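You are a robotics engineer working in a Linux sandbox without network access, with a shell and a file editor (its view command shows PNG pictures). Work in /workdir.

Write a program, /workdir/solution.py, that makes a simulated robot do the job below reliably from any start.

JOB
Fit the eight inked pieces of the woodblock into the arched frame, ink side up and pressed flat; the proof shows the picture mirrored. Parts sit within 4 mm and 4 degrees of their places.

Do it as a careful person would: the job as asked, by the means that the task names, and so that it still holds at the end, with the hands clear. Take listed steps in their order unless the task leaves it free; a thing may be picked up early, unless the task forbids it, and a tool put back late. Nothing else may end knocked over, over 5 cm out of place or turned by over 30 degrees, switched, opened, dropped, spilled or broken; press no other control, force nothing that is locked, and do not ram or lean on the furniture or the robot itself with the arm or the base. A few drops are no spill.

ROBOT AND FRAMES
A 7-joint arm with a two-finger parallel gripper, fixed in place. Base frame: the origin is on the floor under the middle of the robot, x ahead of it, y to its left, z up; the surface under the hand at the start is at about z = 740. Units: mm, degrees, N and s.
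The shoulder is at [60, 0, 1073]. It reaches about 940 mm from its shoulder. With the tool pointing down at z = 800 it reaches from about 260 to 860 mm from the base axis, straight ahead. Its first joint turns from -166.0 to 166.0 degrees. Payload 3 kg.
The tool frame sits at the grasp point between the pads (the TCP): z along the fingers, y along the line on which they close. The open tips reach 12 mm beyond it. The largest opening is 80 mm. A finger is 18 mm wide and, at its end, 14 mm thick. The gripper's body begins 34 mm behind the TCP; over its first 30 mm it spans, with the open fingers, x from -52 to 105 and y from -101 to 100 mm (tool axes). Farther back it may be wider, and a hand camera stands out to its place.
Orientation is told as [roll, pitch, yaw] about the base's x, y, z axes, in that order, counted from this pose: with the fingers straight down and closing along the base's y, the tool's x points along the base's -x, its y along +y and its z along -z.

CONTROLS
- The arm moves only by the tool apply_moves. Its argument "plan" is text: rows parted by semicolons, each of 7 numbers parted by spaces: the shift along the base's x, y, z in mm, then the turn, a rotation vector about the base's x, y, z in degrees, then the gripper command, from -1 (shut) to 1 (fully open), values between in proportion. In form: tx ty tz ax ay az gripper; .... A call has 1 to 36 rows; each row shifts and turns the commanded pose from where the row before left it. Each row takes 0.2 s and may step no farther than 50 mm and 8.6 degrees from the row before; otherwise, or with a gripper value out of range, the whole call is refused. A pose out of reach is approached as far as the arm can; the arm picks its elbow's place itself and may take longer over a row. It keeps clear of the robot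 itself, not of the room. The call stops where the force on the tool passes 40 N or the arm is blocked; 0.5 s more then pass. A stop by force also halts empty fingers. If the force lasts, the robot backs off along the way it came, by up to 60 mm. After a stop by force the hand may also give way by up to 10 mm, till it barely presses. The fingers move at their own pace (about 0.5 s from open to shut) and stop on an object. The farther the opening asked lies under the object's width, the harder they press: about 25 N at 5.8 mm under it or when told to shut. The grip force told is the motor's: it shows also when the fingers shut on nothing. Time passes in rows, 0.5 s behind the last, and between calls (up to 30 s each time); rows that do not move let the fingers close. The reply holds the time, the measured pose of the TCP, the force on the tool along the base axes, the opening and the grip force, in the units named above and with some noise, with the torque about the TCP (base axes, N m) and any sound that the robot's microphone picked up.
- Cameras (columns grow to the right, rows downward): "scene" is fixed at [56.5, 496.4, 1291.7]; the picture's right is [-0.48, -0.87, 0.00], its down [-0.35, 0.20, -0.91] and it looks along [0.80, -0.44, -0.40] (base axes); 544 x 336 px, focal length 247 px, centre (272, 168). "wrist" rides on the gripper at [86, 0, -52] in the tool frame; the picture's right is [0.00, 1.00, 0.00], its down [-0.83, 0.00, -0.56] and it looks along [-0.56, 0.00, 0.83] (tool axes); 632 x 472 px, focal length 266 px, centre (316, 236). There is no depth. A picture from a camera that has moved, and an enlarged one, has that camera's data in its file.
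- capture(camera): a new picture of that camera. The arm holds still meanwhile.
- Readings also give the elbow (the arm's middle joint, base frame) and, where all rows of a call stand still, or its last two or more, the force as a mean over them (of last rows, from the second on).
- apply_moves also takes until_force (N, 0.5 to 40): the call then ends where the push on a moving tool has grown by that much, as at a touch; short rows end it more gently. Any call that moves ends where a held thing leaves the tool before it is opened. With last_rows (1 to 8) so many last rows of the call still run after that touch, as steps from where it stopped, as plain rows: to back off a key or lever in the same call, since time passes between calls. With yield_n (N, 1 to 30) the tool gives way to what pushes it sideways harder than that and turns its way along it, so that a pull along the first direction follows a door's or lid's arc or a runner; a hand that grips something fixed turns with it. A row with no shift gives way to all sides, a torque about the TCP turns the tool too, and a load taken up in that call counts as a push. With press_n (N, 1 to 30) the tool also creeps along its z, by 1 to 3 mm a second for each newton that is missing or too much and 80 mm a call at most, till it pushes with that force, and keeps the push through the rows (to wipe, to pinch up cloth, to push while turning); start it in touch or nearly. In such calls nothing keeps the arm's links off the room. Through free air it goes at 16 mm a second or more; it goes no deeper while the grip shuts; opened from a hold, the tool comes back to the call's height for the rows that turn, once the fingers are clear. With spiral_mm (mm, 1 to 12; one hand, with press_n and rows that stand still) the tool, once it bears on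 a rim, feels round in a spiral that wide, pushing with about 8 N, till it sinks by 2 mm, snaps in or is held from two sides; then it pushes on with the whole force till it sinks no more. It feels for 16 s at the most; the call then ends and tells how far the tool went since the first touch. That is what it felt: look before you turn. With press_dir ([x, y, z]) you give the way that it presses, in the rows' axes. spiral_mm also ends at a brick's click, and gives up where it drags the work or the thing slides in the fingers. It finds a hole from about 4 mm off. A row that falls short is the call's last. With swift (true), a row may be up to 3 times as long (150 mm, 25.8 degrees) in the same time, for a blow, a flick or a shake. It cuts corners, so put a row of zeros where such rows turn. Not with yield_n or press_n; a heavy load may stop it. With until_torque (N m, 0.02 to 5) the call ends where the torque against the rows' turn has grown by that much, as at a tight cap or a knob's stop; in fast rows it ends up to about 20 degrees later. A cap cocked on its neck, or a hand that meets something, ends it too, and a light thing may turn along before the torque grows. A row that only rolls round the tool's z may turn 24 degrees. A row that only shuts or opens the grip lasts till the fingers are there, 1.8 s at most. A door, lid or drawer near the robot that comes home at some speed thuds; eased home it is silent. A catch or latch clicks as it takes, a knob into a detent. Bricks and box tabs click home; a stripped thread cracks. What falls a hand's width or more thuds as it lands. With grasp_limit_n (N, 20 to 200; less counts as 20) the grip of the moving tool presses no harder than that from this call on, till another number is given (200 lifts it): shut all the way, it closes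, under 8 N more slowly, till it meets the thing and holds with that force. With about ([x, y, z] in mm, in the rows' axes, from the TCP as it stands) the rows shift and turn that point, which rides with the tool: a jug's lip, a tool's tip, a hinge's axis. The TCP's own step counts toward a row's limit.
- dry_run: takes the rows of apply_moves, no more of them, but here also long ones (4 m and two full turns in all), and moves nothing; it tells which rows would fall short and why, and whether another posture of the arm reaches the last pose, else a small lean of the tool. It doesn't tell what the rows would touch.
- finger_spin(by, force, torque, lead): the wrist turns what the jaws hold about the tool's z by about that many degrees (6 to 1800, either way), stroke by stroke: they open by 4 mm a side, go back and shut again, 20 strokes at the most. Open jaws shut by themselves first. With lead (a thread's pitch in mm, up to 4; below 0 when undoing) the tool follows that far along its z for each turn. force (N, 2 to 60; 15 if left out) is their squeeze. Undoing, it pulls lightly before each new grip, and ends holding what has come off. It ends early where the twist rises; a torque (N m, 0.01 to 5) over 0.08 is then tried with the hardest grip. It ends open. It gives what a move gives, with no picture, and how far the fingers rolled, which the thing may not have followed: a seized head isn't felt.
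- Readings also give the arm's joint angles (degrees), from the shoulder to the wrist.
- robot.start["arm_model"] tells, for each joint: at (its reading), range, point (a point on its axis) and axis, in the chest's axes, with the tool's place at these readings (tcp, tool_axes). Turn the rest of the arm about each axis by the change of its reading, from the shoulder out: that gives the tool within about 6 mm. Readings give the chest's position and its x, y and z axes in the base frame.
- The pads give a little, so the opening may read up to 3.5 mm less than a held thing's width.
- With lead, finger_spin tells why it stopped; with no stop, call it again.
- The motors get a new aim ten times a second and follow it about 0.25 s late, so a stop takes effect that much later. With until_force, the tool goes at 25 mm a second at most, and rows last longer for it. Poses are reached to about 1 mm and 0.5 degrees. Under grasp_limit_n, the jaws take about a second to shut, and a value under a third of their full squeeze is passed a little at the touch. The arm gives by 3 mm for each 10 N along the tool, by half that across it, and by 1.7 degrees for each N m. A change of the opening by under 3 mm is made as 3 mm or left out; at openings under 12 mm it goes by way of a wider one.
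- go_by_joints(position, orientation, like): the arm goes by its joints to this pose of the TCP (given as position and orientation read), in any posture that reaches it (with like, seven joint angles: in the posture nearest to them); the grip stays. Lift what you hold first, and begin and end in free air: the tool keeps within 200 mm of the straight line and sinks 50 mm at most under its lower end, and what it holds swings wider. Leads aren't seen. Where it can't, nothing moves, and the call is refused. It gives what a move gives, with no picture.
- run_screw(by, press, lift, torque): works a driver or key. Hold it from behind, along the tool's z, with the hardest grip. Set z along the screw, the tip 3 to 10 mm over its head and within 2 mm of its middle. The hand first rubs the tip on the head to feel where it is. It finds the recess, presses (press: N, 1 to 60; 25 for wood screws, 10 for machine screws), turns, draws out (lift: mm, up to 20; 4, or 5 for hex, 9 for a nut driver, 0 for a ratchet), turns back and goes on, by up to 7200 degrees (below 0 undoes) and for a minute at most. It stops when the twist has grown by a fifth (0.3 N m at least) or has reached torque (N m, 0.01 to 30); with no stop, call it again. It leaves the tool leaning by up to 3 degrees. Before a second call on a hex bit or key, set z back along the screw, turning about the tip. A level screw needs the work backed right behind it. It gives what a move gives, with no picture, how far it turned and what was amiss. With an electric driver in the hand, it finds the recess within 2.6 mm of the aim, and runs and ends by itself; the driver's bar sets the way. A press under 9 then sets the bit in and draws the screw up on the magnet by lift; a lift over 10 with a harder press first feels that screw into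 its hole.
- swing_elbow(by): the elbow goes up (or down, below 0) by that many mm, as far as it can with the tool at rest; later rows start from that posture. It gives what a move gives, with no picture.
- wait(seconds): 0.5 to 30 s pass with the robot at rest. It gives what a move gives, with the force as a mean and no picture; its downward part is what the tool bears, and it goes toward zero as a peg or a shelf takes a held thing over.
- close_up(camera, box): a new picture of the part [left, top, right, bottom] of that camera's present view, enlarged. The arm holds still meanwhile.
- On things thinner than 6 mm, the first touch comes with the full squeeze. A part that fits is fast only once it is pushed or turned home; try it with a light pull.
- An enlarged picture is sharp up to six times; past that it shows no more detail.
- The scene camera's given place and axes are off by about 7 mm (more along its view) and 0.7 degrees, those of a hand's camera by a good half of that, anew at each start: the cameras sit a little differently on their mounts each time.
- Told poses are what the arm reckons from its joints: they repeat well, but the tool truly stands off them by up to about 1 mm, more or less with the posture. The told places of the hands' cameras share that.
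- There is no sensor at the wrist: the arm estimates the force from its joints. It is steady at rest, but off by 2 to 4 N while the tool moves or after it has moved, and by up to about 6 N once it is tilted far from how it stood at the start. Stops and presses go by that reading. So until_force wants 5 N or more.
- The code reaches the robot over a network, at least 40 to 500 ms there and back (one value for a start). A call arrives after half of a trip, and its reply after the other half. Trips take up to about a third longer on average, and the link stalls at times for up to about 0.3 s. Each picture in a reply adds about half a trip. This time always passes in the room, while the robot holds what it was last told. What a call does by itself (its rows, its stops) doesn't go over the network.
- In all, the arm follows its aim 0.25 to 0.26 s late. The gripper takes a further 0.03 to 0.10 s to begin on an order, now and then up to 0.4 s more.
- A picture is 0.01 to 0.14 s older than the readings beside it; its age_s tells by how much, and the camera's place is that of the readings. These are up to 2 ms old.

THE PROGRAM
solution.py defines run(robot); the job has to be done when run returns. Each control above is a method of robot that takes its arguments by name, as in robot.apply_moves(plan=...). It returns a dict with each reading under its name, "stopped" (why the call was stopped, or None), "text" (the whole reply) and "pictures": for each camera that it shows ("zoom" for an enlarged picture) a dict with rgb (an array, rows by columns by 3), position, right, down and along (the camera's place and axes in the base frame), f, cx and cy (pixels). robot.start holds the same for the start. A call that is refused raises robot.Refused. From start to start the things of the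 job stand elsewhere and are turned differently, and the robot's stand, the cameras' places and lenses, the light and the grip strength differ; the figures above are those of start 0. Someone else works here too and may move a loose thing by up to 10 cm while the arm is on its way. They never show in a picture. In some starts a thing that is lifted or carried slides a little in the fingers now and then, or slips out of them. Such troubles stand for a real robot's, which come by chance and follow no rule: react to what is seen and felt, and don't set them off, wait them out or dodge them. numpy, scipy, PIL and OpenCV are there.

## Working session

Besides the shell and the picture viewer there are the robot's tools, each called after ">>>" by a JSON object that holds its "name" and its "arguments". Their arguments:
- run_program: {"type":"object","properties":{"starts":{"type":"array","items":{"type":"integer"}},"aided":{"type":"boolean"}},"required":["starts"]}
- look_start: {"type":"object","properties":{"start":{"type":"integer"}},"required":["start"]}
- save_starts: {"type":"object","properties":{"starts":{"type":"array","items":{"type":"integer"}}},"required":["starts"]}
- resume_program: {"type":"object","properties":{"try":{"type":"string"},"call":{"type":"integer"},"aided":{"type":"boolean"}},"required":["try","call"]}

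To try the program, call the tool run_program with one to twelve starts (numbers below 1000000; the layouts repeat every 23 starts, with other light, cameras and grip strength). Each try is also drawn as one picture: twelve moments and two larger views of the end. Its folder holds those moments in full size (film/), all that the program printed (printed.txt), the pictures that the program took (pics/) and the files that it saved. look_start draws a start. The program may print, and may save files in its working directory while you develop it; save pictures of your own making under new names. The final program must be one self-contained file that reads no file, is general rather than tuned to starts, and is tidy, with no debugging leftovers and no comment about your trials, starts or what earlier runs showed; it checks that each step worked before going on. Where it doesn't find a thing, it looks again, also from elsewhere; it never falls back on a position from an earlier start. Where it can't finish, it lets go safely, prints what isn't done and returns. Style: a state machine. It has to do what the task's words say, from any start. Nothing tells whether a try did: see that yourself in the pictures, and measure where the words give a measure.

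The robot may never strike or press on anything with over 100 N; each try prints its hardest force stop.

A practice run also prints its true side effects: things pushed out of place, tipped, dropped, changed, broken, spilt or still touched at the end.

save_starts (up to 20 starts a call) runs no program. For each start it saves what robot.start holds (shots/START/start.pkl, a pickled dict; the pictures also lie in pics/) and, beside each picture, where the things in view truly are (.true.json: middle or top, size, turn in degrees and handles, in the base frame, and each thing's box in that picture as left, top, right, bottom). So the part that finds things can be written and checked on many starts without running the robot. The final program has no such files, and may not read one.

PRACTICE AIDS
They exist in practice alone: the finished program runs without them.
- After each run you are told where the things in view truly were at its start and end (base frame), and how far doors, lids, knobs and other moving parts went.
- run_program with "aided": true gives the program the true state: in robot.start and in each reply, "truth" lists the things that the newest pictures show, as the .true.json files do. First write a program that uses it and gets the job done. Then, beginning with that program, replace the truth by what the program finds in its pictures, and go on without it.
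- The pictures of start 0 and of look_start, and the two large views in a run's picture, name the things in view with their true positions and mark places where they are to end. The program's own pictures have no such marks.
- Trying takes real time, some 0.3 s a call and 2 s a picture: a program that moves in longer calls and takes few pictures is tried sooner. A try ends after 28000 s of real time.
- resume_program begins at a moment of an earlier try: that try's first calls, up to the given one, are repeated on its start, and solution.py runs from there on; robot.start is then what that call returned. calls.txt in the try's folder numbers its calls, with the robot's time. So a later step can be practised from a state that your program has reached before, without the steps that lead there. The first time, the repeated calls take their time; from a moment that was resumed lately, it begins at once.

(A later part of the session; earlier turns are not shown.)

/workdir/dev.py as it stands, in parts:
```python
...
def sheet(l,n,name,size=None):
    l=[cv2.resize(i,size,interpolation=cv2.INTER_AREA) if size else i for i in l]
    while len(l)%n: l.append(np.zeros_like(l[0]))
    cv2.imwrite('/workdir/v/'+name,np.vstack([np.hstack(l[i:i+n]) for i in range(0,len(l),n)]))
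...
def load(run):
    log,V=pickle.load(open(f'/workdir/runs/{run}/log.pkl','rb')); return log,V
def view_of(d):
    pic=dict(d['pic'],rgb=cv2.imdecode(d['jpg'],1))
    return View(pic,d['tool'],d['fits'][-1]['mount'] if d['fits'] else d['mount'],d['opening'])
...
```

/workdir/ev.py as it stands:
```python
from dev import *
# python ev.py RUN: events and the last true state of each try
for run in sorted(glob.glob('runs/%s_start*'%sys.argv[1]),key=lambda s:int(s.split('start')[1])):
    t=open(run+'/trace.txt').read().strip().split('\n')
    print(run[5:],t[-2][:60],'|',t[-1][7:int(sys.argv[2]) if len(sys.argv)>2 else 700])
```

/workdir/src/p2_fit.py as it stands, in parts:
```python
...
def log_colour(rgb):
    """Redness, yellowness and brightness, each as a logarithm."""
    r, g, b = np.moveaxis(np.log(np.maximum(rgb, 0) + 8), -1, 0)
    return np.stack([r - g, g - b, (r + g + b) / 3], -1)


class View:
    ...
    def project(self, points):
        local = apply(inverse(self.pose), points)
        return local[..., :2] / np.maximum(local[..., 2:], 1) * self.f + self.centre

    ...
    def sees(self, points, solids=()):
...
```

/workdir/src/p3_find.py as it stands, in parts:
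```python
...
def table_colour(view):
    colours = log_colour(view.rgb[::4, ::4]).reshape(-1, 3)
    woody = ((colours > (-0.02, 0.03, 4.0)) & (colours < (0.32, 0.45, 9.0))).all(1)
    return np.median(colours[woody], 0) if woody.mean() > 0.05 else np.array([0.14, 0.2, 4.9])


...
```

```bash
cd /workdir; ls runs | tail -22 | tr '\n' ' '; echo; grep -v '^     mv' runs/013_start25/trace.txt | cut -c1-230 | grep -n -i 'tree' | head -40; cat vw.py vz.py t33.py
```

```text
011_start5 011_start7 012_start10 012_start12 012_start13 012_start14 012_start15 012_start2 012_start20 012_start22 012_start3 012_start6 012_start8 012_start9 013_start24 013_start25 013_start26 013_start28 013_start29 013_start31 013_start33 013_start36 
4:[52] find_pieces None -> choose #5 #6(stre 0.97/1.00) #7(gabl 0.98/0.92) #8(tree 0.93/0.99) #9(step 1.00/0.96) #10(low  0.98/0.99) #11(day  0.93/0.60) #12(even 0.95/0.90) #13(sun 0.93/1.00) #14 #15 #16(day  0.95/0.98)
5:[57] approach street -> close_in #17(stre 0.97/0.99) piece [449.66,308.51,771.61] tilt 9 r 497 grasp [-22.,-1.8,3.] hd 0 lean 0 roll 0 w 20 c 0.1
6:[61] close_in street -> take #18(stre 0.96/0.82)
7:[67] take street -> carry
8:[74] carry street -> align #19(stre 0.96/0.42) inhand [-0.01,0.35,0.09,0.11,-0.52,0.1] w 19.7
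9:[75] align street -> align #20(stre 0.98/0.42)(fram 0.99/0.61) err [-0.12,0.87,-10.11,0.02,0.22,-0.14] entry [0.,0.] fr [567.3,50.6,-90.01]
10:[76] align street -> align #21(stre 0.98/0.42)(fram 0.98/0.53) err [0.74,-0.25,0.01,0.04,0.06,-0.16] entry [0.,0.] fr [567.68,50.46,-89.93]
11:[76] align street -> lower #22(stre 0.98/0.42)(fram 0.99/0.54) err [-0.23,0.04,0.11,0.03,0.06,-0.19] entry [0.,0.] fr [567.42,50.52,-89.95]
12:[83] lower street -> let_go
13:[86] let_go street -> check
14:[89] check street -> choose #23(fram 1.00/0.85)(stre 0.96/1.00 i0.71) fr [566.95,50.01,-89.96] off st[-0.1,-0.4,-0.1]
15:[121] press street -> choose
26:[164] approach tree -> close_in #30(tree 0.95/0.99) piece [423.41,12.23,762.] tilt 0 r 363 grasp [-0.31,0.,3.] hd 90 lean 0 roll 0 w 53 c -2.6
27:[165] close_in tree -> take #31(tree 0.94/0.99)
28:[170] take tree -> carry
29:DROP tree [533.3,-16.4,873.6] 25
30:[177] recover tree -> put_back
31:[186] put_back tree -> find_pieces
32:[259] find_pieces tree -> check #32 #33(low  0.92/0.57) #34(even 0.92/1.00) #35(sun 0.98/0.99) #36 #37(step 0.99/0.98) #38(low  0.90/0.99) #39 #40(day  0.95/0.98) #41 #42 #43 #44 #45(tree 0.00/0.00) #46 #47 #48 #49 #50 #51(tree 0.
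33:[265] check tree -> choose #56(fram 0.95/0.83)(gabl 0.94/0.99 i0.76)(stre 0.95/0.96 i0.73) fr [566.96,49.32,-89.89] off st[-0.2,-0.5,-0.1] ga[-0.7,0.5,0.1]
50:[393] find_pieces low house -> check #65 #66(low  0.97/0.99) #67(day  0.94/0.99) #68(even 0.96/1.00) #69(sun 0.94/0.97) #70 #71 #72 #73 #74 #75 #76 #77 #78(tree 0.00/0.00) #79 #80 #81 #82 #83 #84
92:[636] find_pieces evening sky -> check #109 #110(even 0.97/0.99) #111(sun 0.97/0.96) #112 #113 #114 #115 #116 #117 #118(tree 0.00/0.00) #119 #120 #121 #122(tree 0.00/0.00) #123 #124 #125 #126 #127 #128
104:[738] find_pieces evening sky -> check #136 #137(even 0.97/0.99) #138(sun 0.96/0.96) #139 #140 #141 #142 #143 #144 #145(tree 0.00/0.00) #146 #147 #148(tree 0.64/0.22) #149 #150 #151 #152 #153 #154
116:[842] find_pieces evening sky -> check #164 #165(even 0.96/0.99) #166(sun 0.97/0.96) #167 #168 #169 #170 #171 #172 #173(tree 0.00/0.00) #174 #175 #176(tree 0.00/0.00) #177 #178 #179 #180 #181 #182
129:[945] find_pieces evening sky -> check #193 #194(even 0.97/0.99) #195(sun 0.97/0.96) #196 #197 #198 #199 #200 #201 #202 #203 #204(tree 0.00/0.00) #205 #206 #207(tree 0.00/0.00) #208 #209 #210 #211 #212
140:[1048] find_pieces evening sky -> check #221 #222(even 0.96/0.99) #223(sun 0.97/0.96) #224 #225 #226 #227 #228 #229 #230(tree 0.00/0.00) #231 #232 #233(tree 0.00/0.00) #234 #235 #236 #237 #238 #239
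157:[1165] find_pieces evening sky -> check #251 #252(even 0.97/0.99) #253(sun 0.97/0.96) #254 #255 #256 #257 #258(tree 0.00/0.00) #259 #260 #261 #262 #263 #264 #265 #266 #267
173:[1280] find_pieces evening sky -> check #278 #279(even 0.96/0.99) #280(sun 0.97/0.96) #281 #282 #283 #284 #285(tree 0.00/0.00) #286 #287 #288 #289 #290 #291 #292 #293 #294 #295
196:[1494] find_pieces sun -> check #327 #328(even 0.97/0.98) #329(sun 0.48/0.98) #330 #331(sun 0.50/0.98) #332 #333 #334(tree 0.54/0.88) #335(sun 0.94/0.67) #336 #337 #338 #339(tree 0.83/0.30) #340 #341 #342 #343 #344 #345 #346
203:[1594] find_pieces sun -> check #350 #351(even 0.98/1.00) #352 #353(sun 0.50/0.99) #354 #355 #356(tree 0.50/0.72) #357(sun 0.90/0.67) #358 #359 #360 #361 #362 #363 #364 #365 #366 #367 #368 #369 #370
210:[1693] find_pieces sun -> check #374 #375(even 0.99/0.83) #376 #377(sun 0.49/0.98) #378 #379 #380(tree 0.50/0.99) #381(sun 0.96/0.66) #382 #383(tree 0.00/0.00) #384 #385 #386 #387 #388 #389 #390 #391 #392 #393 #394
217:[1789] find_pieces sun -> check #398 #399(even 0.99/0.66) #400 #401(sun 0.49/0.99) #402 #403 #404 #405 #406(sun 0.98/0.65) #407 #408 #409 #410(tree 0.75/0.19) #411 #412 #413 #414 #415 #416 #417 #418 #419
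225:[1895] find_pieces sun -> check #426 #427(even 0.90/0.55) #428 #429(even 0.98/0.99) #430(sun 0.52/0.99) #431 #432 #433 #434 #435(tree 0.55/0.70) #436(sun 0.54/0.69) #437(sun 1.00/0.68) #438 #439 #440(tree 0.00/0.00) #441 #442 #443
232:[2008] find_pieces sun -> check #452 #453(even 0.93/0.54) #454 #455(even 0.97/0.99) #456(sun 0.51/0.99) #457 #458 #459 #460 #461(sun 0.42/0.75) #462 #463 #464 #465(tree 0.56/0.99) #466(sun 0.55/0.67) #467(sun 0.97/0.70) #468 #469 
239:[2107] find_pieces sun -> check #481 #482(even 0.99/0.41) #483 #484(even 0.98/0.99) #485(sun 0.53/0.99) #486 #487 #488 #489(tree 0.51/0.70) #490(sun 0.97/0.65) #491 #492 #493 #494 #495 #496 #497 #498 #499 #500 #501
246:[2210] find_pieces sun -> check #505 #506 #507(even 0.97/0.99) #508(sun 0.48/0.99) #509 #510 #511 #512(tree 0.49/0.87) #513 #514(sun 0.92/0.66) #515 #516 #517 #518(tree 0.00/0.00) #519 #520 #521 #522 #523 #524 #525
260:[2338] find_pieces evening sky -> check #534 #535(even 0.98/0.99) #536(sun 0.50/0.99) #537 #538(sun 0.49/0.99) #539 #540 #541(tree 0.50/0.72) #542(sun 0.99/0.66) #543 #544 #545 #546 #547 #548 #549(tree 0.00/0.00) #550 #551 #552 #5
276:[2463] find_pieces evening sky -> check #568 #569(even 0.97/0.99) #570(sun 0.54/0.99) #571 #572(sun 0.52/0.98) #573 #574 #575(tree 0.51/0.72) #576(sun 0.98/0.66) #577 #578 #579 #580(tree 0.00/0.00) #581 #582 #583 #584 #585 #586 #5
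290:[2586] find_pieces evening sky -> check #596 #597(even 0.98/0.99) #598(sun 0.53/0.99) #599 #600(sun 0.52/0.98) #601 #602 #603(tree 0.48/0.70) #604(sun 0.96/0.66) #605 #606 #607 #608 #609(tree 0.00/0.00) #610 #611 #612 #613 #614 #6
305:[2707] find_pieces evening sky -> check #627 #628(even 0.97/0.99) #629(sun 0.54/0.99) #630 #631(sun 0.51/1.00) #632 #633 #634(tree 0.50/0.72) #635(sun 0.99/0.66) #636 #637 #638 #639 #640 #641 #642 #643 #644 #645 #646 #647
from dev import *
ims=[]; run=None
for a in sys.argv[1:]:
    if '_' in a: log,V=load(a)
    else: ims.append(show(V[int(a)],1.5))
n=2 if len(ims)<=4 else 3
sheet(ims,min(n,len(ims)),'a.png',None if n==2 else (632,472))
from dev import *
# python vz.py RUN idx name [scale]: crop round a piece with its best fit
ims=[]; a=sys.argv[1:]
while a:
    if '_' in a[0]: log,V=load(a.pop(0))
    i=int(a.pop(0)); nm=[n for n in SHAPES if n.startswith(a[0])][0]; a.pop(0)
    d=V[i]; v=view_of(d); f=max([f for f in d['fits'] if f['parts'][0][0]==nm],key=lambda f:f['match'])
    px=v.project(apply(f['pose'],SHAPES[nm].corners)); lo=np.maximum(px.min(0)-14,0); hi=np.minimum(px.max(0)+14,v.size)
    sc=min(1500/(hi-lo)[0],420/(hi-lo)[1])
    raw=draw_probes(v,[],scale=sc,gain=1.5); im=draw_probes(v,[(SHAPES[nm],f['pose'])],[(SHAPES[n],p) for n,p in f['solids']],raw.copy(),sc)
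    x0,y0,x1,y1=(np.r_[lo,hi]*sc).astype(int)
    ims.append(cv2.copyMakeBorder(im[y0:y1,x0:x1],0,4,0,max(0,1510-(x1-x0)),0)[:,:1510])
    print(i,nm,round(f['match'],2),f['pose'][:3,3],tilt_of(f['pose']))
cv2.imwrite('v/a.png',np.vstack(ims))
from dev import *
for run in sorted(sum([glob.glob('runs/%s_start*'%r) for r in sys.argv[1:]],[])):
    log,V=load(run[5:]); L=open(run+'/trace.txt').read().split('\n'); import re
    last=None
    for k,l in enumerate(L):
        m=re.match(r'\[\d+\] close_in (.*) -> take #(\d+)',l)
        if m: last=(m.group(1),int(m.group(2)))
        if l.startswith('[') and ' push_over ' in l and '-> find' in l:
            nm,i=last; f=max(V[i]['fits'],key=lambda f:f['match']); t=V[i]['truth'].get(nm+' piece')
            j=min([j for j in range(i+1,len(V)) if V[j]['truth'].get(nm+' piece')!=t]+[len(V)-1]); u=V[j]['truth'].get(nm+' piece')
            sh=PIECES[nm]; c=(sh.outline.min(0)+sh.outline.max(0))/2
            print(run[5:],i,nm[:6],'believed',apply(f['pose'],np.r_[c,-11]).round(),round(tilt_of(f['pose'])),'m%.2f'%f['match'],'true',t['centre'],t['tilt'],t['foot_top_z'],'->',u['centre'],u['tilt'])
```

```bash
cd /workdir; cat > t34.py <<'E'
from dev import *
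# python t34.py RUN idx...: raw pictures + truth of loose things
log,V=load(sys.argv[1]); ims=[]
for a in sys.argv[2:]:
    d=V[int(a)]; v=view_of(d); im=np.clip(v.rgb[:,:,::-1]*1.2,0,255).astype('u1').copy(); cv2.putText(im,a,(5,20),0,.7,(0,255,255),2); ims.append(im)
print({k[:5]:(t['centre'],t.get('tilt'),t['yaw']) for k,t in d['truth'].items() if 'piece' in k or 'frame' in k})
sheet(ims,min(len(ims),3 if len(ims)>4 else 2),'a.png',(632,472))
E
python t34.py 013_start25 32 36 45 51 56 118
```

```text
{'arche': ([569.0, 50.0, 762.0], 0, -90.0), 'stree': ([511.0, 50.0, 772.0], 0, -90.0), 'gable': ([556.0, 126.0, 772.0], 0, -90.0), 'stepp': ([557.0, 79.0, 772.0], 0, -90.0), 'low h': ([548.0, 30.0, 772.0], 0, -90.0), 'tree ': ([603.0, -1.0, 777.0], 170, -38.0), 'sun p': ([459.0, -291.0, 760.0], 20, -174.0), 'day s': ([608.0, 90.0, 772.0], 0, -90.0), 'eveni': ([699.0, -74.0, 763.0], 0, -91.0)}
```

View /workdir/v/a.png

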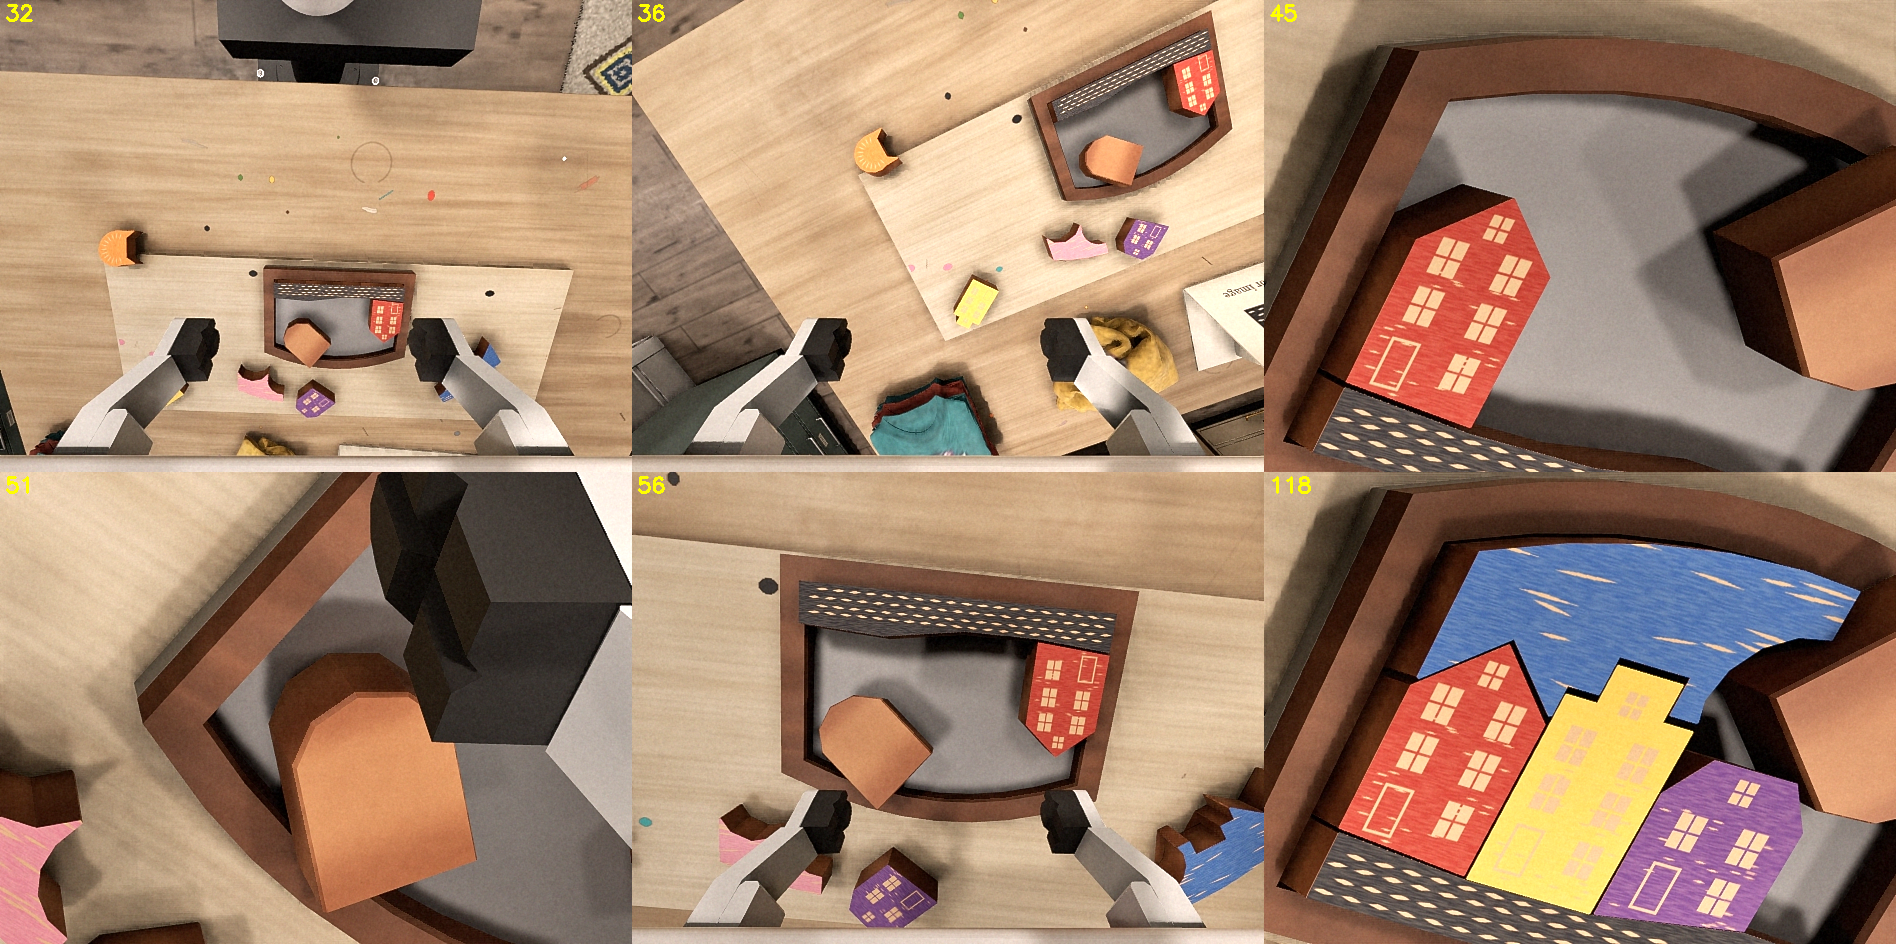

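```bash
cd /workdir; cat > t35.py <<'E'
from dev import *
# colours of backs of upside-down pieces, and of the sun's ink and rim in the same pictures
for run in sorted(glob.glob('runs/013_start*')):
    log,V=load(run[5:]); rows={}
    for d in V[5::3]:
        if d['pic']['f']>300: continue
        v=view_of(d); tc=table_colour(v); lc=log_colour(v.rgb)
        for k,t in d['truth'].items():
            if 'piece' not in k: continue
            kind='back' if t['tilt']>150 else 'side' if 80<t['tilt']<100 else 'sun' if k.startswith('sun') and t['tilt']<25 else None
            if not kind: continue
            p=np.array([t['centre']])+[0,0,11 if kind!='side' else 0]
            if not v.sees(p)[0] or np.linalg.norm(p-v.eye)>520: continue
            x,y=v.project(p)[0].round().astype(int)
            rows.setdefault((kind,k[:4]),[]).append(np.median(lc[y-2:y+3,x-2:x+3].reshape(-1,3),0)-tc)
    for k,r in rows.items(): print(run[-2:],k,len(r),np.median(r,0),np.percentile(r,10,0),np.percentile(r,90,0))
E
python t35.py
```

```text
24 ('sun', 'sun ') 12 [ 0.38  0.43 -0.07] [ 0.37  0.42 -0.37] [ 0.44  0.44 -0.03]
24 ('back', 'tree') 11 [ 0.19  0.12 -0.09] [ 0.16  0.03 -0.3 ] [0.25 0.14 0.17]
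25 ('sun', 'sun ') 26 [ 0.26  0.41 -0.04] [ 0.24  0.39 -0.09] [0.28 0.43 0.05]
25 ('back', 'tree') 156 [ 0.19  0.14 -0.12] [ 0.16  0.1  -1.03] [ 0.44  0.3  -0.03]
25 ('back', 'sun ') 100 [ 0.24  0.12 -0.16] [ 0.16  0.05 -0.26] [ 0.28  0.19 -0.05]
26 ('sun', 'sun ') 6 [ 0.26  0.37 -0.02] [ 0.22  0.34 -0.43] [0.46 0.42 0.04]
26 ('side', 'tree') 2 [ 0.31  0.16 -0.31] [ 0.29  0.15 -0.35] [ 0.32  0.17 -0.26]
28 ('side', 'stre') 2 [ 0.21  0.11 -0.05] [ 0.21  0.11 -0.07] [ 0.22  0.12 -0.04]
28 ('sun', 'sun ') 18 [ 0.36  0.42 -0.04] [ 0.33  0.41 -0.15] [0.41 0.43 0.02]
28 ('back', 'stre') 18 [ 0.2   0.1  -0.04] [ 0.19  0.07 -0.11] [ 0.22  0.13 -0.01]
28 ('back', 'even') 14 [ 0.34  0.18 -0.55] [ 0.24  0.07 -0.66] [ 0.37  0.23 -0.36]
29 ('sun', 'sun ') 92 [ 0.36  0.42 -0.07] [ 0.33  0.4  -0.26] [0.44 0.44 0.03]
29 ('back', 'gabl') 97 [ 0.32  0.14 -0.49] [ 0.25  0.06 -0.58] [ 0.36  0.2  -0.35]
29 ('back', 'tree') 43 [ 0.19  0.08 -0.09] [ 0.15  0.04 -0.44] [0.26 0.15 0.09]
29 ('side', 'sun ') 1 [ 0.43  0.23 -1.03] [ 0.43  0.23 -1.03] [ 0.43  0.23 -1.03]
31 ('sun', 'sun ') 4 [ 0.32  0.4  -0.14] [ 0.29  0.38 -0.99] [ 0.55  0.58 -0.09]
33 ('sun', 'sun ') 7 [ 0.24  0.37 -0.01] [ 0.23  0.36 -0.02] [0.24 0.38 0.  ]
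33 ('back', 'stre') 17 [ 0.19  0.11 -0.1 ] [ 0.17  0.09 -0.13] [0.21 0.13 0.1 ]
36 ('back', 'day ') 15 [ 0.24  0.12 -0.19] [ 0.22  0.1  -0.22] [ 0.26  0.14 -0.12]
36 ('side', 'sun ') 2 [ 0.26  0.16 -0.38] [ 0.16  0.05 -0.66] [ 0.35  0.26 -0.1 ]
36 ('sun', 'sun ') 3 [ 0.4   0.4  -0.23] [ 0.3   0.39 -0.41] [ 0.45  0.43 -0.09]
```

```bash
cd /workdir; python ev.py 013 900 | cut -c1-1000
```

```text
013_start24 Not seated: tree | DROP:tree recover:tree>put_back put_back:tree>find_pieces take:tree>set_aside set_aside:tree>push_over push_over:tree>find_pieces take:tree>set_aside set_aside:tree>push_over push_over:tree>find_pieces take:tree>set_aside set_aside:tree>push_over push_over:tree>find_pieces choose:gabl>nudge nudge:gabl>check close_in:tree>approach close_in:tree>approach take:tree>set_aside set_aside:tree>push_over push_over:tree>find_pieces press:step>check choose:step>nudge nudge:step>check DROP:low  recover:low >put_back put_back:low >find_pieces press:step>check press:step>check approach:step>drag drag:step>find_pieces DROP:day  recover:day >put_back put_back:day >find_pieces press:day >check choose:day >nudge nudge:day >check choose:day >nudge nudge:day >check choose:day >nudge nudge:day >check choose:day >nudge nudge:day >check choose:day >nudge nudge:day >check choose:even>nudge nudge:even>ch
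013_start25 Not seated: tree, evening sky, sun | DROP:tree recover:tree>put_back put_back:tree>find_pieces DROP:low  recover:low >put_back put_back:low >find_pieces choose:step>nudge nudge:step>check lower:low >align press:day >check choose:day >nudge nudge:day >check align:even!stop recover:even>put_back put_back:even>find_pieces align:even!stop recover:even>put_back put_back:even>find_pieces align:even>put_back put_back:even>find_pieces align:even>put_back put_back:even>find_pieces align:even>put_back put_back:even>find_pieces lower:even>align lower:even>align lower:even>put_back put_back:even>find_pieces lower:even>align lower:even>align lower:even>put_back put_back:even>find_pieces lower:even>align lower:even>align lower:even>put_back put_back:even>find_pieces DROP:sun recover:sun>put_back put_back:sun>find_pieces take:sun>set_aside set_aside:sun>push_over push_over:sun>find_pieces take:sun>set_aside set_aside:sun>push_over 
013_start26 All eight pieces are seated. | DROP:stre recover:stre>put_back put_back:stre>find_pieces DROP:tree recover:tree>put_back put_back:tree>find_pieces take:tree>set_aside set_aside:tree>push_over push_over:tree>find_pieces DROP:step recover:step>put_back put_back:step>find_pieces press:step>check choose:step>nudge nudge:step>check choose:step>nudge nudge:step>check choose:low >nudge nudge:low >check press:day >check choose:day >nudge nudge:day >check
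013_start28 Not seated: street, evening sky | take:stre>find_pieces take:stre>set_aside set_aside:stre>push_over push_over:stre>find_pieces approach:stre>find_pieces take:stre>set_aside set_aside:stre!slip recover:stre>find_pieces approach:stre>find_pieces take:stre>set_aside set_aside:stre!slip recover:stre>find_pieces approach:stre>find_pieces approach:stre>find_pieces press:gabl>check choose:gabl>nudge nudge:gabl>check choose:gabl>nudge nudge:gabl>check choose:gabl>nudge nudge:gabl>check DROP:low  recover:low >put_back put_back:low >find_pieces choose:tree>nudge nudge:tree>check choose:tree>nudge nudge:tree>check choose:step>nudge nudge:step>check choose:gabl>nudge nudge:gabl>check choose:gabl>nudge nudge:gabl>check DROP:even recover:even>put_back put_back:even>find_pieces approach:even>find_pieces take:even>set_aside set_aside:even>push_over push_over:even>find_pieces take:even>set_aside set_aside:even>push_over push_over
013_start29 Not seated: street, gabled house, tree, stepped house, low h | DROP:gabl recover:gabl>put_back put_back:gabl>find_pieces take:gabl>set_aside set_aside:gabl>push_over push_over:gabl>find_pieces take:gabl>set_aside set_aside:gabl>push_over push_over:gabl>find_pieces take:gabl>set_aside set_aside:gabl>push_over push_over:gabl>find_pieces take:gabl>set_aside set_aside:gabl>push_over push_over:gabl>find_pieces take:gabl>set_aside set_aside:gabl>push_over push_over:gabl>find_pieces take:gabl>set_aside set_aside:gabl>push_over push_over:gabl>find_pieces take:gabl>set_aside set_aside:gabl>push_over push_over:gabl>find_pieces DROP:tree recover:tree>put_back put_back:tree>find_pieces take:tree>set_aside set_aside:tree>push_over push_over:tree>find_pieces take:tree>set_aside set_aside:tree>push_over push_over:tree>find_pieces take:tree>set_aside set_aside:tree>push_over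 push_over:tree>find_pieces take:tree>set_aside set_aside:tree>push_over push_over:tr
013_start31 All eight pieces are seated. | DROP:stre recover:stre>put_back put_back:stre>find_pieces DROP:low  recover:low >put_back put_back:low >find_pieces choose:step>nudge nudge:step>check DROP:day  recover:day >put_back put_back:day >find_pieces choose:gabl>nudge nudge:gabl>check press:day >check choose:day >nudge nudge:day >check
013_start33 Not seated: street, low house, day sky, evening sky, sun | DROP:stre recover:stre>put_back put_back:stre>find_pieces take:stre>set_aside set_aside:stre>push_over push_over:stre>find_pieces approach:stre>drag drag:stre>choose close_in:step>approach approach:step>find_pieces carry:step!slip recover:step>find_pieces carry:step!slip recover:step>find_pieces press:step>check choose:step>nudge nudge:step>check DROP:low  recover:low >put_back put_back:low >find_pieces check:low >find_frame find_frame:low >check check:low >find_frame find_frame:low >check check:low >find_frame find_frame:low >check check:low >find_frame find_frame:low >check check:low >find_frame find_frame:low >check check:low >find_frame find_frame:low >check check:low >find_frame find_frame:low >check check:low >find_frame find_frame:low >None
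013_start36 Not seated: day sky | press:gabl>check press:step>check choose:step>nudge nudge:step>check DROP:day  recover:day >put_back put_back:day >find_pieces take:even>find_pieces take:even>find_pieces take:even>find_pieces DROP:even recover:even>put_back put_back:even>find_pieces press:tree>check press:tree>check approach:tree>choose approach:tree>choose approach:tree>choose DROP:sun recover:sun>put_back put_back:sun>find_pieces take:sun>set_aside set_aside:sun>push_over push_over:sun>find_pieces
```

```bash
cd /workdir; grep -v '^     mv' runs/013_start33/trace.txt | cut -c1-200 | grep -A9 'DROP low'; echo; grep -B4 -A1 'take evening sky -> find' runs/013_start36/trace.txt | cut -c1-210 | head -14; echo;  grep -A16 -m1 'check tree' runs/013_start36/trace.txt | cut -c1-250; grep 'approach tree' runs/013_start36/trace.txt | cut -c1-200 | head -12
```

```text
DROP low house [652.5,28.4,863.7] 25
[527] recover low house -> put_back
[540] put_back low house -> find_pieces
[578] find_pieces low house -> check #122 #123(stre 0.00/0.00) #124(stre 0.46/0.30) #125(low  0.99/0.99) #126(day  0.99/0.99) #127(even 0.95/0.98) #128(sun 0.93/0.73) #129 #130 #131(stre 0.00/0.00) #1
[587] check low house -> find_frame #136(fram 0.52/0.91) fr [619.25,36.2,-89.94] off ga[-0.4,-0.3,-0.] tr[0.6,0.,-0.] st[0.7,0.2,0.]
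[590] find_frame low house -> check #137(fram 0.72/0.95) frame [619.3,38.43,772.] mount [84.79,-0.26,-45.32]
[594] check low house -> find_frame #138(fram 0.51/0.91) fr [619.3,38.43,-90.14] off ga[-0.4,-0.3,-0.] tr[0.6,0.,-0.] st[0.7,0.2,0.]
[597] find_frame low house -> check #139(fram 0.74/0.95) frame [619.43,38.37,772.] mount [84.79,-0.26,-45.32]
[602] check low house -> find_frame #140(fram 0.51/0.91) fr [619.43,38.37,-90.09] off ga[-0.4,-0.3,-0.] tr[0.6,0.,-0.] st[0.7,0.2,0.]
[604] find_frame low house -> check #141(fram 0.73/0.95) frame [619.28,38.05,772.] mount [84.79,-0.26,-45.32]

[492] check day sky -> choose #83(fram 0.90/0.83)(low  0.74/0.99 i0.77)(step 0.97/0.99 i0.90)(tree 0.85/0.92 i0.80)(gabl 0.97/0.88 i0.71)(stre 0.90/0.87 i0.73) fr [567.6,-100.06,-89.93] off st[0.8,-0.,-0.1] ga[
[496] approach evening sky -> close_in #84(even 0.87/0.98) piece [737.98,-74.93,774.9] tilt 0 r 682 grasp [10.39,-8.02,3.] hd 102 lean 0 roll 0 w 56 c -0.0
[498] close_in evening sky -> take #85(even 0.91/0.87)
     mv 9 [0.1,0.05,-18.] {'until_force': 8} -> [740.6, -88.2, 786.1] F [-0.6, 0.7, 0.7] w 68.4 stopped in row 8: the force on the tool changed by as much as was aske 
[502] take evening sky -> find_pieces
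[575] find_pieces evening sky -> check #86 #87(even 0.89/0.99) #88 #89(sun 0.92/0.99) #90 #91 #92 #93 #94 #95(day  0.72/0.44) #96 #97(day  0.70/0.64) #98 #99 #100 #101 #102 #103 #104 #105(day  0.54/0.45) #106
[581] check evening sky -> choose #107(fram 0.90/0.84)(low  0.72/0.99 i0.75)(step 0.97/0.99 i0.90)(tree 0.87/0.92 i0.80)(gabl 0.91/0.88 i0.71)(stre 0.90/0.88 i0.73) fr [567.92,-99.88,-90.02] off st[0.8,-0.1,-0.
[585] approach evening sky -> close_in #108(even 0.93/1.00) piece [738.74,-75.18,775.22] tilt 1 r 683 grasp [10.04,-6.38,3.44] hd 102 lean 8 roll 0 w 56 c 1.2
[587] close_in evening sky -> take #109(even 0.94/0.85)
     mv 9 [-0.94,-2.16,-17.85] {'until_force': 8} -> [742.7, -85.8, 787.3] F [-1.0, 0.3, 1.2] w 68.4 stopped in row 8: the force on the tool changed by as much as was aske 
[591] take evening sky -> find_pieces
[664] find_pieces evening sky -> check #110 #111(even 0.91/0.99) #112 #113 #114(sun 0.97/0.95) #115 #116 #117(day  0.83/0.57) #118 #119 #120 #121(day  0.70/0.50) #122 #123(day  0.74/0.58) #124 #125 #126 #127 #1
[669] check evening sky -> choose #132(fram 0.90/0.85)(low  0.63/0.99 i0.74)(step 0.97/0.99 i0.90)(tree 0.88/0.92 i0.80)(gabl 0.93/0.88 i0.71)(stre 0.90/0.88 i0.73) fr [567.7,-99.67,-90.02] off st[0.8,-0.1,-0.1
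[674] approach evening sky -> close_in #133(even 0.93/0.98) piece [738.43,-75.54,775.17] tilt 0 r 683 grasp [10.73,-9.65,3.44] hd 102 lean 8 roll 0 w 56 c 1.2

[253] check tree -> choose #45(fram 0.93/0.81)(tree 0.88/0.99 i0.81)(gabl 0.97/0.99 i0.74)(stre 0.92/0.96 i0.72) fr [567.82,-99.93,-90.] off st[0.8,-0.,-0.1] ga[1.,0.7,0.3] tr[-0.3,0.4,-0.4]
     mv 29 [0.,0.,-29.] {'until_force': 7.0} -> [558.1, -173.4, 795.2] F [0.7, 0.0, 1.4] w 0.0 stopped in row 28: the force on the tool changed by as much as was ask 
     mv 4 [0.,0.,0.] {'press_n': 18.0} -> [558.1, -173.3, 795.2] F [-4.2, 2.0, 16.1] w 0.0  
[265] press tree -> choose
[268] approach stepped house -> close_in #46(step 0.97/1.00) piece [770.3,-335.45,774.66] tilt 0 r 785 grasp [0.,-0.,3.] hd 90 lean 0 roll 0 w 45 c -2.8
[273] close_in stepped house -> take #47(step 0.98/1.00)
     mv 9 [-0.03,-0.06,-18.] {'until_force': 8} -> [771.0, -335.2, 777.8] F [0.7, -0.7, 0.2] w 57.6  
[279] take stepped house -> carry
[283] carry stepped house -> align #48(step 0.99/0.77) inhand [0.01,-0.37,0.82,0.2,-0.12,0.13] w 44.4
[284] align stepped house -> align #49(step 0.96/0.77)(fram 0.88/0.66) err [-0.8,0.11,-9.77,-0.17,-0.04,-0.06] entry [0.5,-1.5] fr [567.46,-100.38,-89.95]
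[284] align stepped house -> lower #50(step 0.98/0.77)(fram 0.87/0.58) err [-0.49,1.91,0.22,-0.49,0.03,-0.24] entry [0.5,-1.5] fr [567.3,-100.17,-89.96]
     mv 11 [0.,0.,-11.] {'until_force': 7.0} -> [555.3, -72.6, 802.5] F [0.1, 0.3, -0.1] w 44.4  
     mv 7 [-0.89,1.74,-6.26] {'until_force': 7.0} -> [554.4, -71.6, 796.9] F [-0.2, -0.5, 0.4] w 44.4  
[290] lower stepped house -> let_go
[293] let_go stepped house -> check
[295] check stepped house -> choose #51(fram 0.92/0.82)(step 0.97/0.98 i0.92)(tree 0.89/0.99 i0.80)(gabl 0.76/0.89 i0.74)(stre 0.93/0.90 i0.71) fr [567.72,-99.69,-89.97] off st[0.8,-0.,-0.1] ga[0.7,0.7,-0.] tr[-0.2,0.4,-0.4] st[1.6,-0.2,0.4]
     mv 29 [0.,0.,-29.] {'until_force': 7.0} -> [554.3, -72.5, 795.1] F [0.0, 0.3, 1.7] w 0.0 stopped in row 26: the force on the tool changed by as much as was ask 
[228] approach tree -> close_in #40(tree 0.92/0.99) piece [421.89,-122.9,762.63] tilt 0 r 382 grasp [-0.31,0.,3.] hd 90 lean 0 roll 0 w 53 c -2.7
[850] approach tree -> approach #166(tree 0.89/0.70) piece [556.73,-172.79,789.04] tilt 6 r 526
[857] approach tree -> approach #167(tree 0.91/0.54) piece [558.8,-176.55,787.66] tilt 2 r 529 grasp [2.2,2.8,6.] hd 176 lean 5 roll 5 w 71 c 12.6
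[864] approach tree -> approach #168(tree 0.94/0.42) piece [556.99,-173.99,786.34] tilt 0 r 526 grasp [-0.31,-6.,6.] hd 90 lean 6 roll 6 w 53 c inf
[870] approach tree -> approach #169(tree 0.89/0.70) piece [556.69,-173.11,788.96] tilt 1 r 526
[877] approach tree -> choose #170(tree 0.86/0.54) piece [558.73,-177.04,787.3] tilt 1 r 529 grasp [2.2,2.8,6.] hd 176 lean 5 roll 5 w 71 c 13.1
[883] approach tree -> approach #171(tree 0.94/0.42) piece [557.15,-174.,786.2] tilt 1 r 527 grasp [-0.31,-6.,6.] hd 90 lean 6 roll 6 w 53 c inf
[889] approach tree -> approach #172(tree 0.88/0.70) piece [556.71,-173.03,789.17] tilt 1 r 526
[897] approach tree -> approach #173(tree 0.88/0.54) piece [558.7,-176.72,787.24] tilt 1 r 529 grasp [2.2,2.8,6.] hd 176 lean 5 roll 5 w 71 c 13.0
[903] approach tree -> approach #174(tree 0.96/0.42) piece [557.08,-173.97,785.88] tilt 2 r 527 grasp [-0.31,-6.,6.] hd 90 lean 6 roll 6 w 53 c inf
[909] approach tree -> choose #175(tree 0.88/0.70) piece [556.69,-173.03,789.03] tilt 1 r 526
[916] approach tree -> approach #176(tree 0.89/0.54) piece [558.75,-176.5,787.17] tilt 1 r 529 grasp [2.2,2.8,6.] hd 176 lean 5 roll 5 w 71 c 13.0
```

```bash
cd /workdir; python t34.py 013_start33 122 136 | cut -c1-600; cp v/a.png v/b.png; python t34.py 013_start36 85 166 | cut -c1-600; python - <<'E'
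import cv2,numpy as np
cv2.imwrite('/workdir/v/a.png',np.vstack([cv2.imread('/workdir/v/b.png'),cv2.imread('/workdir/v/a.png')]))
E
grep -n -B12 -m1 '^\[850' runs/013_start36/trace.txt | cut -c1-250
```

```text
{'arche': ([620.0, 36.0, 762.0], 0, -90.0), 'stree': ([486.0, 84.0, 751.0], 180, -91.0), 'gable': ([608.0, 113.0, 772.0], 0, -90.0), 'stepp': ([609.0, 67.0, 772.0], 0, -90.0), 'low h': ([652.0, 4.0, 772.0], 0, -56.0), 'tree ': ([605.0, -35.0, 772.0], 0, -86.0), 'sun p': ([471.0, -237.0, 751.0], 0, 128.0), 'day s': ([744.0, 286.0, 763.0], 0, 82.0), 'eveni': ([798.0, 76.0, 763.0], 0, -180.0)}
{'arche': ([568.0, -100.0, 762.0], 0, -90.0), 'stree': ([512.0, -101.0, 772.0], 0, -90.0), 'gable': ([557.0, -24.0, 772.0], 0, -90.0), 'stepp': ([559.0, -70.0, 772.0], 0, -90.0), 'low h': ([549.0, -120.0, 772.0], 0, -90.0), 'tree ': ([562.0, -174.0, 772.0], 0, -90.0), 'sun p': ([507.0, -486.0, 761.0], 26, -161.0), 'day s': ([693.0, -34.0, 763.0], 180, -81.0), 'eveni': ([563.0, -168.0, 794.0], 0, -88.0)}
132-[818] check evening sky -> choose #163(fram 0.89/0.79)(low  0.63/0.92 i0.71)(step 0.97/0.99 i0.91)(tree 0.94/0.54 i0.18)(gabl 0.94/0.88 i0.72)(stre 0.90/0.87 i0.72) fr [567.71,-99.9,-90.02] off st[0.9,-0.1,-0.] ga[-0.7,0.7,-0.3] st[-1.,0.4,-0.2] 
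133-     mv 29 [0.,0.,-29.] {'until_force': 7.0} -> [557.5, -173.8, 817.1] F [-0.7, 1.2, 2.0] w 0.0 stopped in row 5: the force on the tool changed by as much as was aske 
134-     mv 4 [0.,0.,0.] {'press_n': 18.0} -> [557.9, -174.0, 817.0] F [-5.1, 2.5, 18.2] w 0.0  
135-[826] press tree -> check
136-[828] check tree -> choose #164(fram 0.90/0.80)(tree 0.94/0.55 i0.19)(low  0.62/0.92 i0.70)(step 0.97/0.99 i0.90)(gabl 0.97/0.88 i0.71)(stre 0.88/0.88 i0.72) fr [568.08,-99.75,-89.99] off st[0.8,-0.1,-0.] ga[-0.6,0.6,-0.3] st[-1.,0.4,-0.2] lo[-0.
137-     mv 29 [0.,0.,-29.] {'until_force': 7.0} -> [557.8, -173.5, 817.1] F [-0.2, 1.0, 1.7] w 0.0 stopped in row 5: the force on the tool changed by as much as was aske 
138-     mv 4 [0.,0.,0.] {'press_n': 18.0} -> [558.1, -173.6, 817.0] F [-4.6, 2.7, 17.8] w 0.0  
139-[836] press tree -> check
140-[838] check tree -> choose #165(fram 0.89/0.81)(tree 0.94/0.44 i0.19)(low  0.62/0.90 i0.70)(step 0.97/0.99 i0.90)(gabl 0.95/0.88 i0.71)(stre 0.88/0.88 i0.70) fr [567.85,-100.22,-89.91] off st[0.9,-0.1,-0.] ga[-0.6,0.6,-0.3] st[-1.,0.4,-0.2] lo[0.
141-     mv 29 [0.,0.,-29.] {'until_force': 7.0} -> [558.2, -173.2, 817.3] F [-1.2, 0.2, 2.0] w 0.0 stopped in row 6: the force on the tool changed by as much as was aske 
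142-     mv 4 [0.,0.,0.] {'press_n': 18.0} -> [558.6, -173.3, 817.2] F [-5.7, 1.7, 18.2] w 0.0  
143-[846] press tree -> choose
144:[850] approach tree -> approach #166(tree 0.89/0.70) piece [556.73,-172.79,789.04] tilt 6 r 526
```

View /workdir/v/a.png

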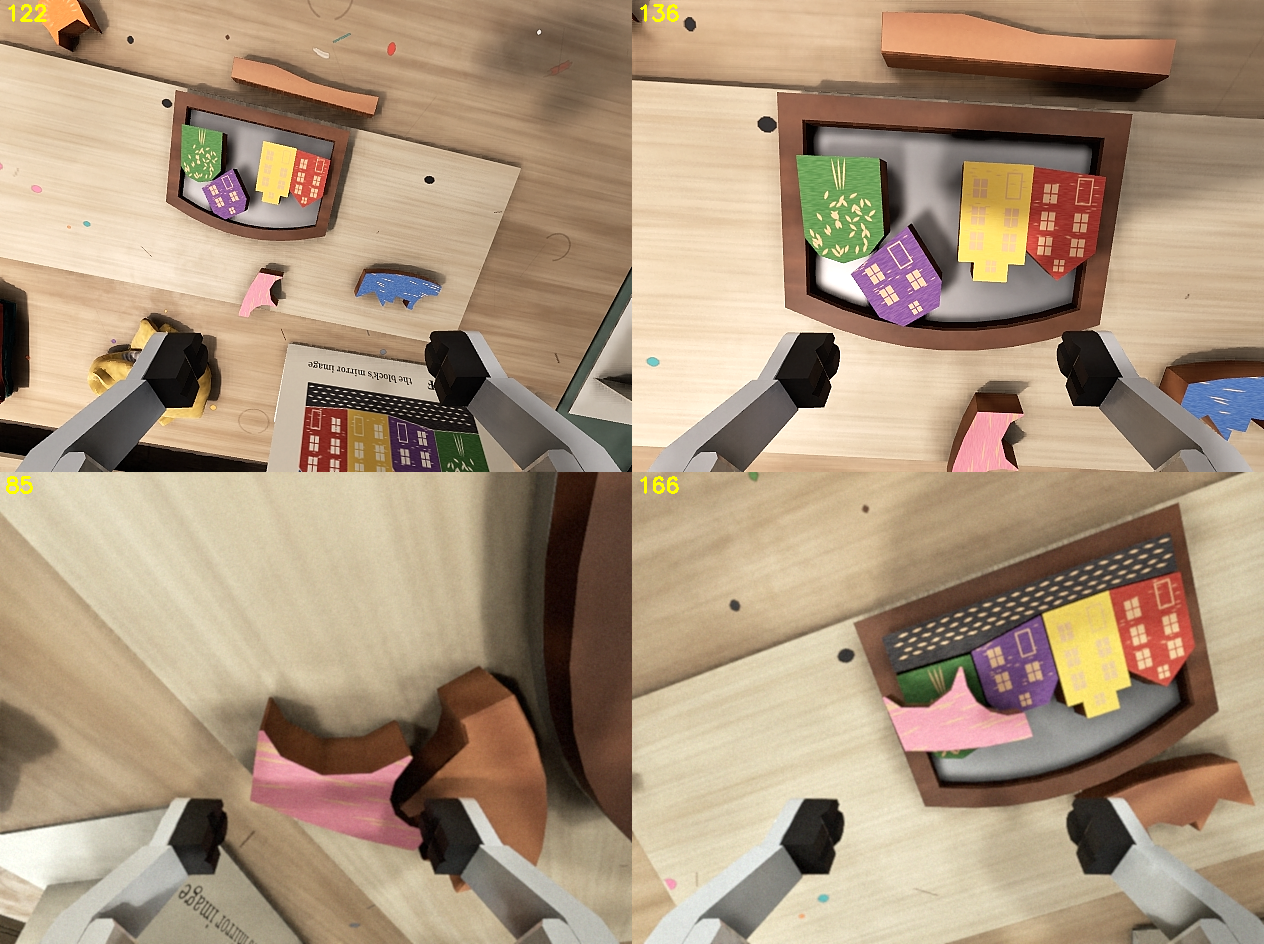

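```bash
cd /workdir; cat > t36.py <<'E'
from dev import *
import re
# effect of nudges
for run in sorted(sum([glob.glob('runs/%s_start*'%r) for r in sys.argv[1:]],[])):
    L=[l for l in open(run+'/trace.txt').read().split('\n') if l.startswith('[')]; last=''; out=[]
    for k,l in enumerate(L):
        if ' check ' in l[:16] and ' off ' in l: last=l
        m=re.match(r'\[\d+\] nudge (.*) -> check',l)
        if m:
            nm=m.group(1); nxt=L[k+1]
            def g(l):
                r=re.findall(nm[:2]+r'(\[[^\]]*\])',l.split(' off ')[-1]); return r[-1] if r else '?'
            out.append('%s %s>%s'%(nm[:4],g(last),g(nxt)))
    print(run[5:],' | '.join(out)[:900])
E
python t36.py 013
```

```text
013_start24 gabl [2.2,-0.8,-0.2]>[1.1,-0.,-0.2] | step [1.5,-0.3,0.2]>[0.8,0.,0.2] | day  [2.9,0.2,-0.9]>[1.7,0.3,-0.6] | day  [1.7,0.3,-0.6]>[1.7,0.4,-0.5] | day  [1.7,0.4,-0.5]>[1.7,0.3,-0.4] | day  [1.7,0.3,-0.4]>[1.6,0.3,-0.5] | day  [1.6,0.3,-0.5]>[1.6,0.3,-0.4] | even [2.2,-0.2,-1.]>[1.3,-0.3,-1.1]
013_start25 step [-1.1,-0.,0.9]>[0.6,0.6,0.3] | day  [0.2,-1.4,-1.]>[0.4,0.5,0.1]
013_start26 step [1.4,0.1,-0.1]>[-1.3,0.8,-0.] | step [-1.3,0.8,-0.]>[0.5,-0.8,-0.1] | low  [-0.9,1.,-0.5]>[0.3,-0.1,-0.1] | day  [0.,-0.4,-0.8]>[0.2,0.3,0.]
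013_start28 gabl [-0.2,1.9,0.]>[-0.3,-1.2,0.1] | gabl [-0.3,-1.2,0.1]>[-0.2,2.7,0.3] | gabl [-0.2,2.7,0.3]>[-0.1,-0.7,0.3] | tree [-4.,0.5,-3.6]>[0.8,0.7,-0.4] | tree [0.8,0.7,-0.4]>[-0.,0.5,0.] | step [-0.8,0.1,0.7]>[-0.6,0.3,0.3] | gabl [-0.4,-1.1,1.]>[0.,1.5,-0.] | gabl [0.,1.5,-0.]>[-0.,-0.2,-0.]
013_start29 low  [0.2,1.2,-0.9]>[-0.2,-1.4,-0.5] | day  [0.8,-0.7,-0.8]>[0.3,0.4,0.] | even [0.7,-1.,-0.8]>[0.1,-0.1,-0.3] | even [0.4,-1.1,-0.5]>[0.3,-1.1,-0.4] | even [0.4,-1.2,-0.5]>[0.3,-1.3,-0.4] | even [0.3,-1.3,-0.4]>[0.3,-1.1,-0.4] | even [0.3,-1.2,-0.5]>[0.1,-1.3,-0.4] | even [0.1,-1.3,-0.4]>[0.2,-1.2,-0.4] | even [0.2,-1.2,-0.4]>[0.2,-1.2,-0.4] | even [0.2,-1.2,-0.4]>[0.3,-1.3,-0.5] | even [0.3,-1.3,-0.5]>[0.2,-1.4,-0.3] | even [0.2,-1.4,-0.3]>[0.2,-1.3,-0.4] | even [0.2,-1.3,-0.4]>[0.3,-1.4,-0.5] | even [0.3,-1.4,-0.5]>[0.2,-1.4,-0.4] | even [0.2,-1.4,-0.4]>[0.2,-1.5,-0.5] | low  [0.1,-3.1,-0.6]>[-0.2,-0.,-0.4] | even [0.2,-1.6,-0.4]>[0.2,-1.6,-0.4] | stre [0.2,-2.1,-0.9]>[0.2,-2.1,-0.9] | day  [1.3,-3.,-0.6]>[1.4,-3.,-0.6] | day  [1.4,-3.,-0.6]>[1.4,-3.,-0.7] | day  [1.4,-3.,-0.7]>[1.4,-3.,-0.6] | day  [1.4,-3.,-0.6]>[1.4,-3.,-0.6] | day  [1.4,-3.,-0.6]>[1.4,-3.,-0.6] | sun [1.,-3.2,-0.8
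013_start31 step [2.4,-0.2,-0.3]>[1.,0.1,-0.1] | gabl [1.9,2.,-0.1]>[-0.4,0.9,-0.1] | day  [1.1,-0.4,-1.6]>[0.4,0.6,-0.1]
013_start33 step [-1.1,-0.1,0.4]>[0.7,0.2,0.]
013_start36 step [1.6,-0.3,0.4]>[-1.,0.5,-0.1]
```

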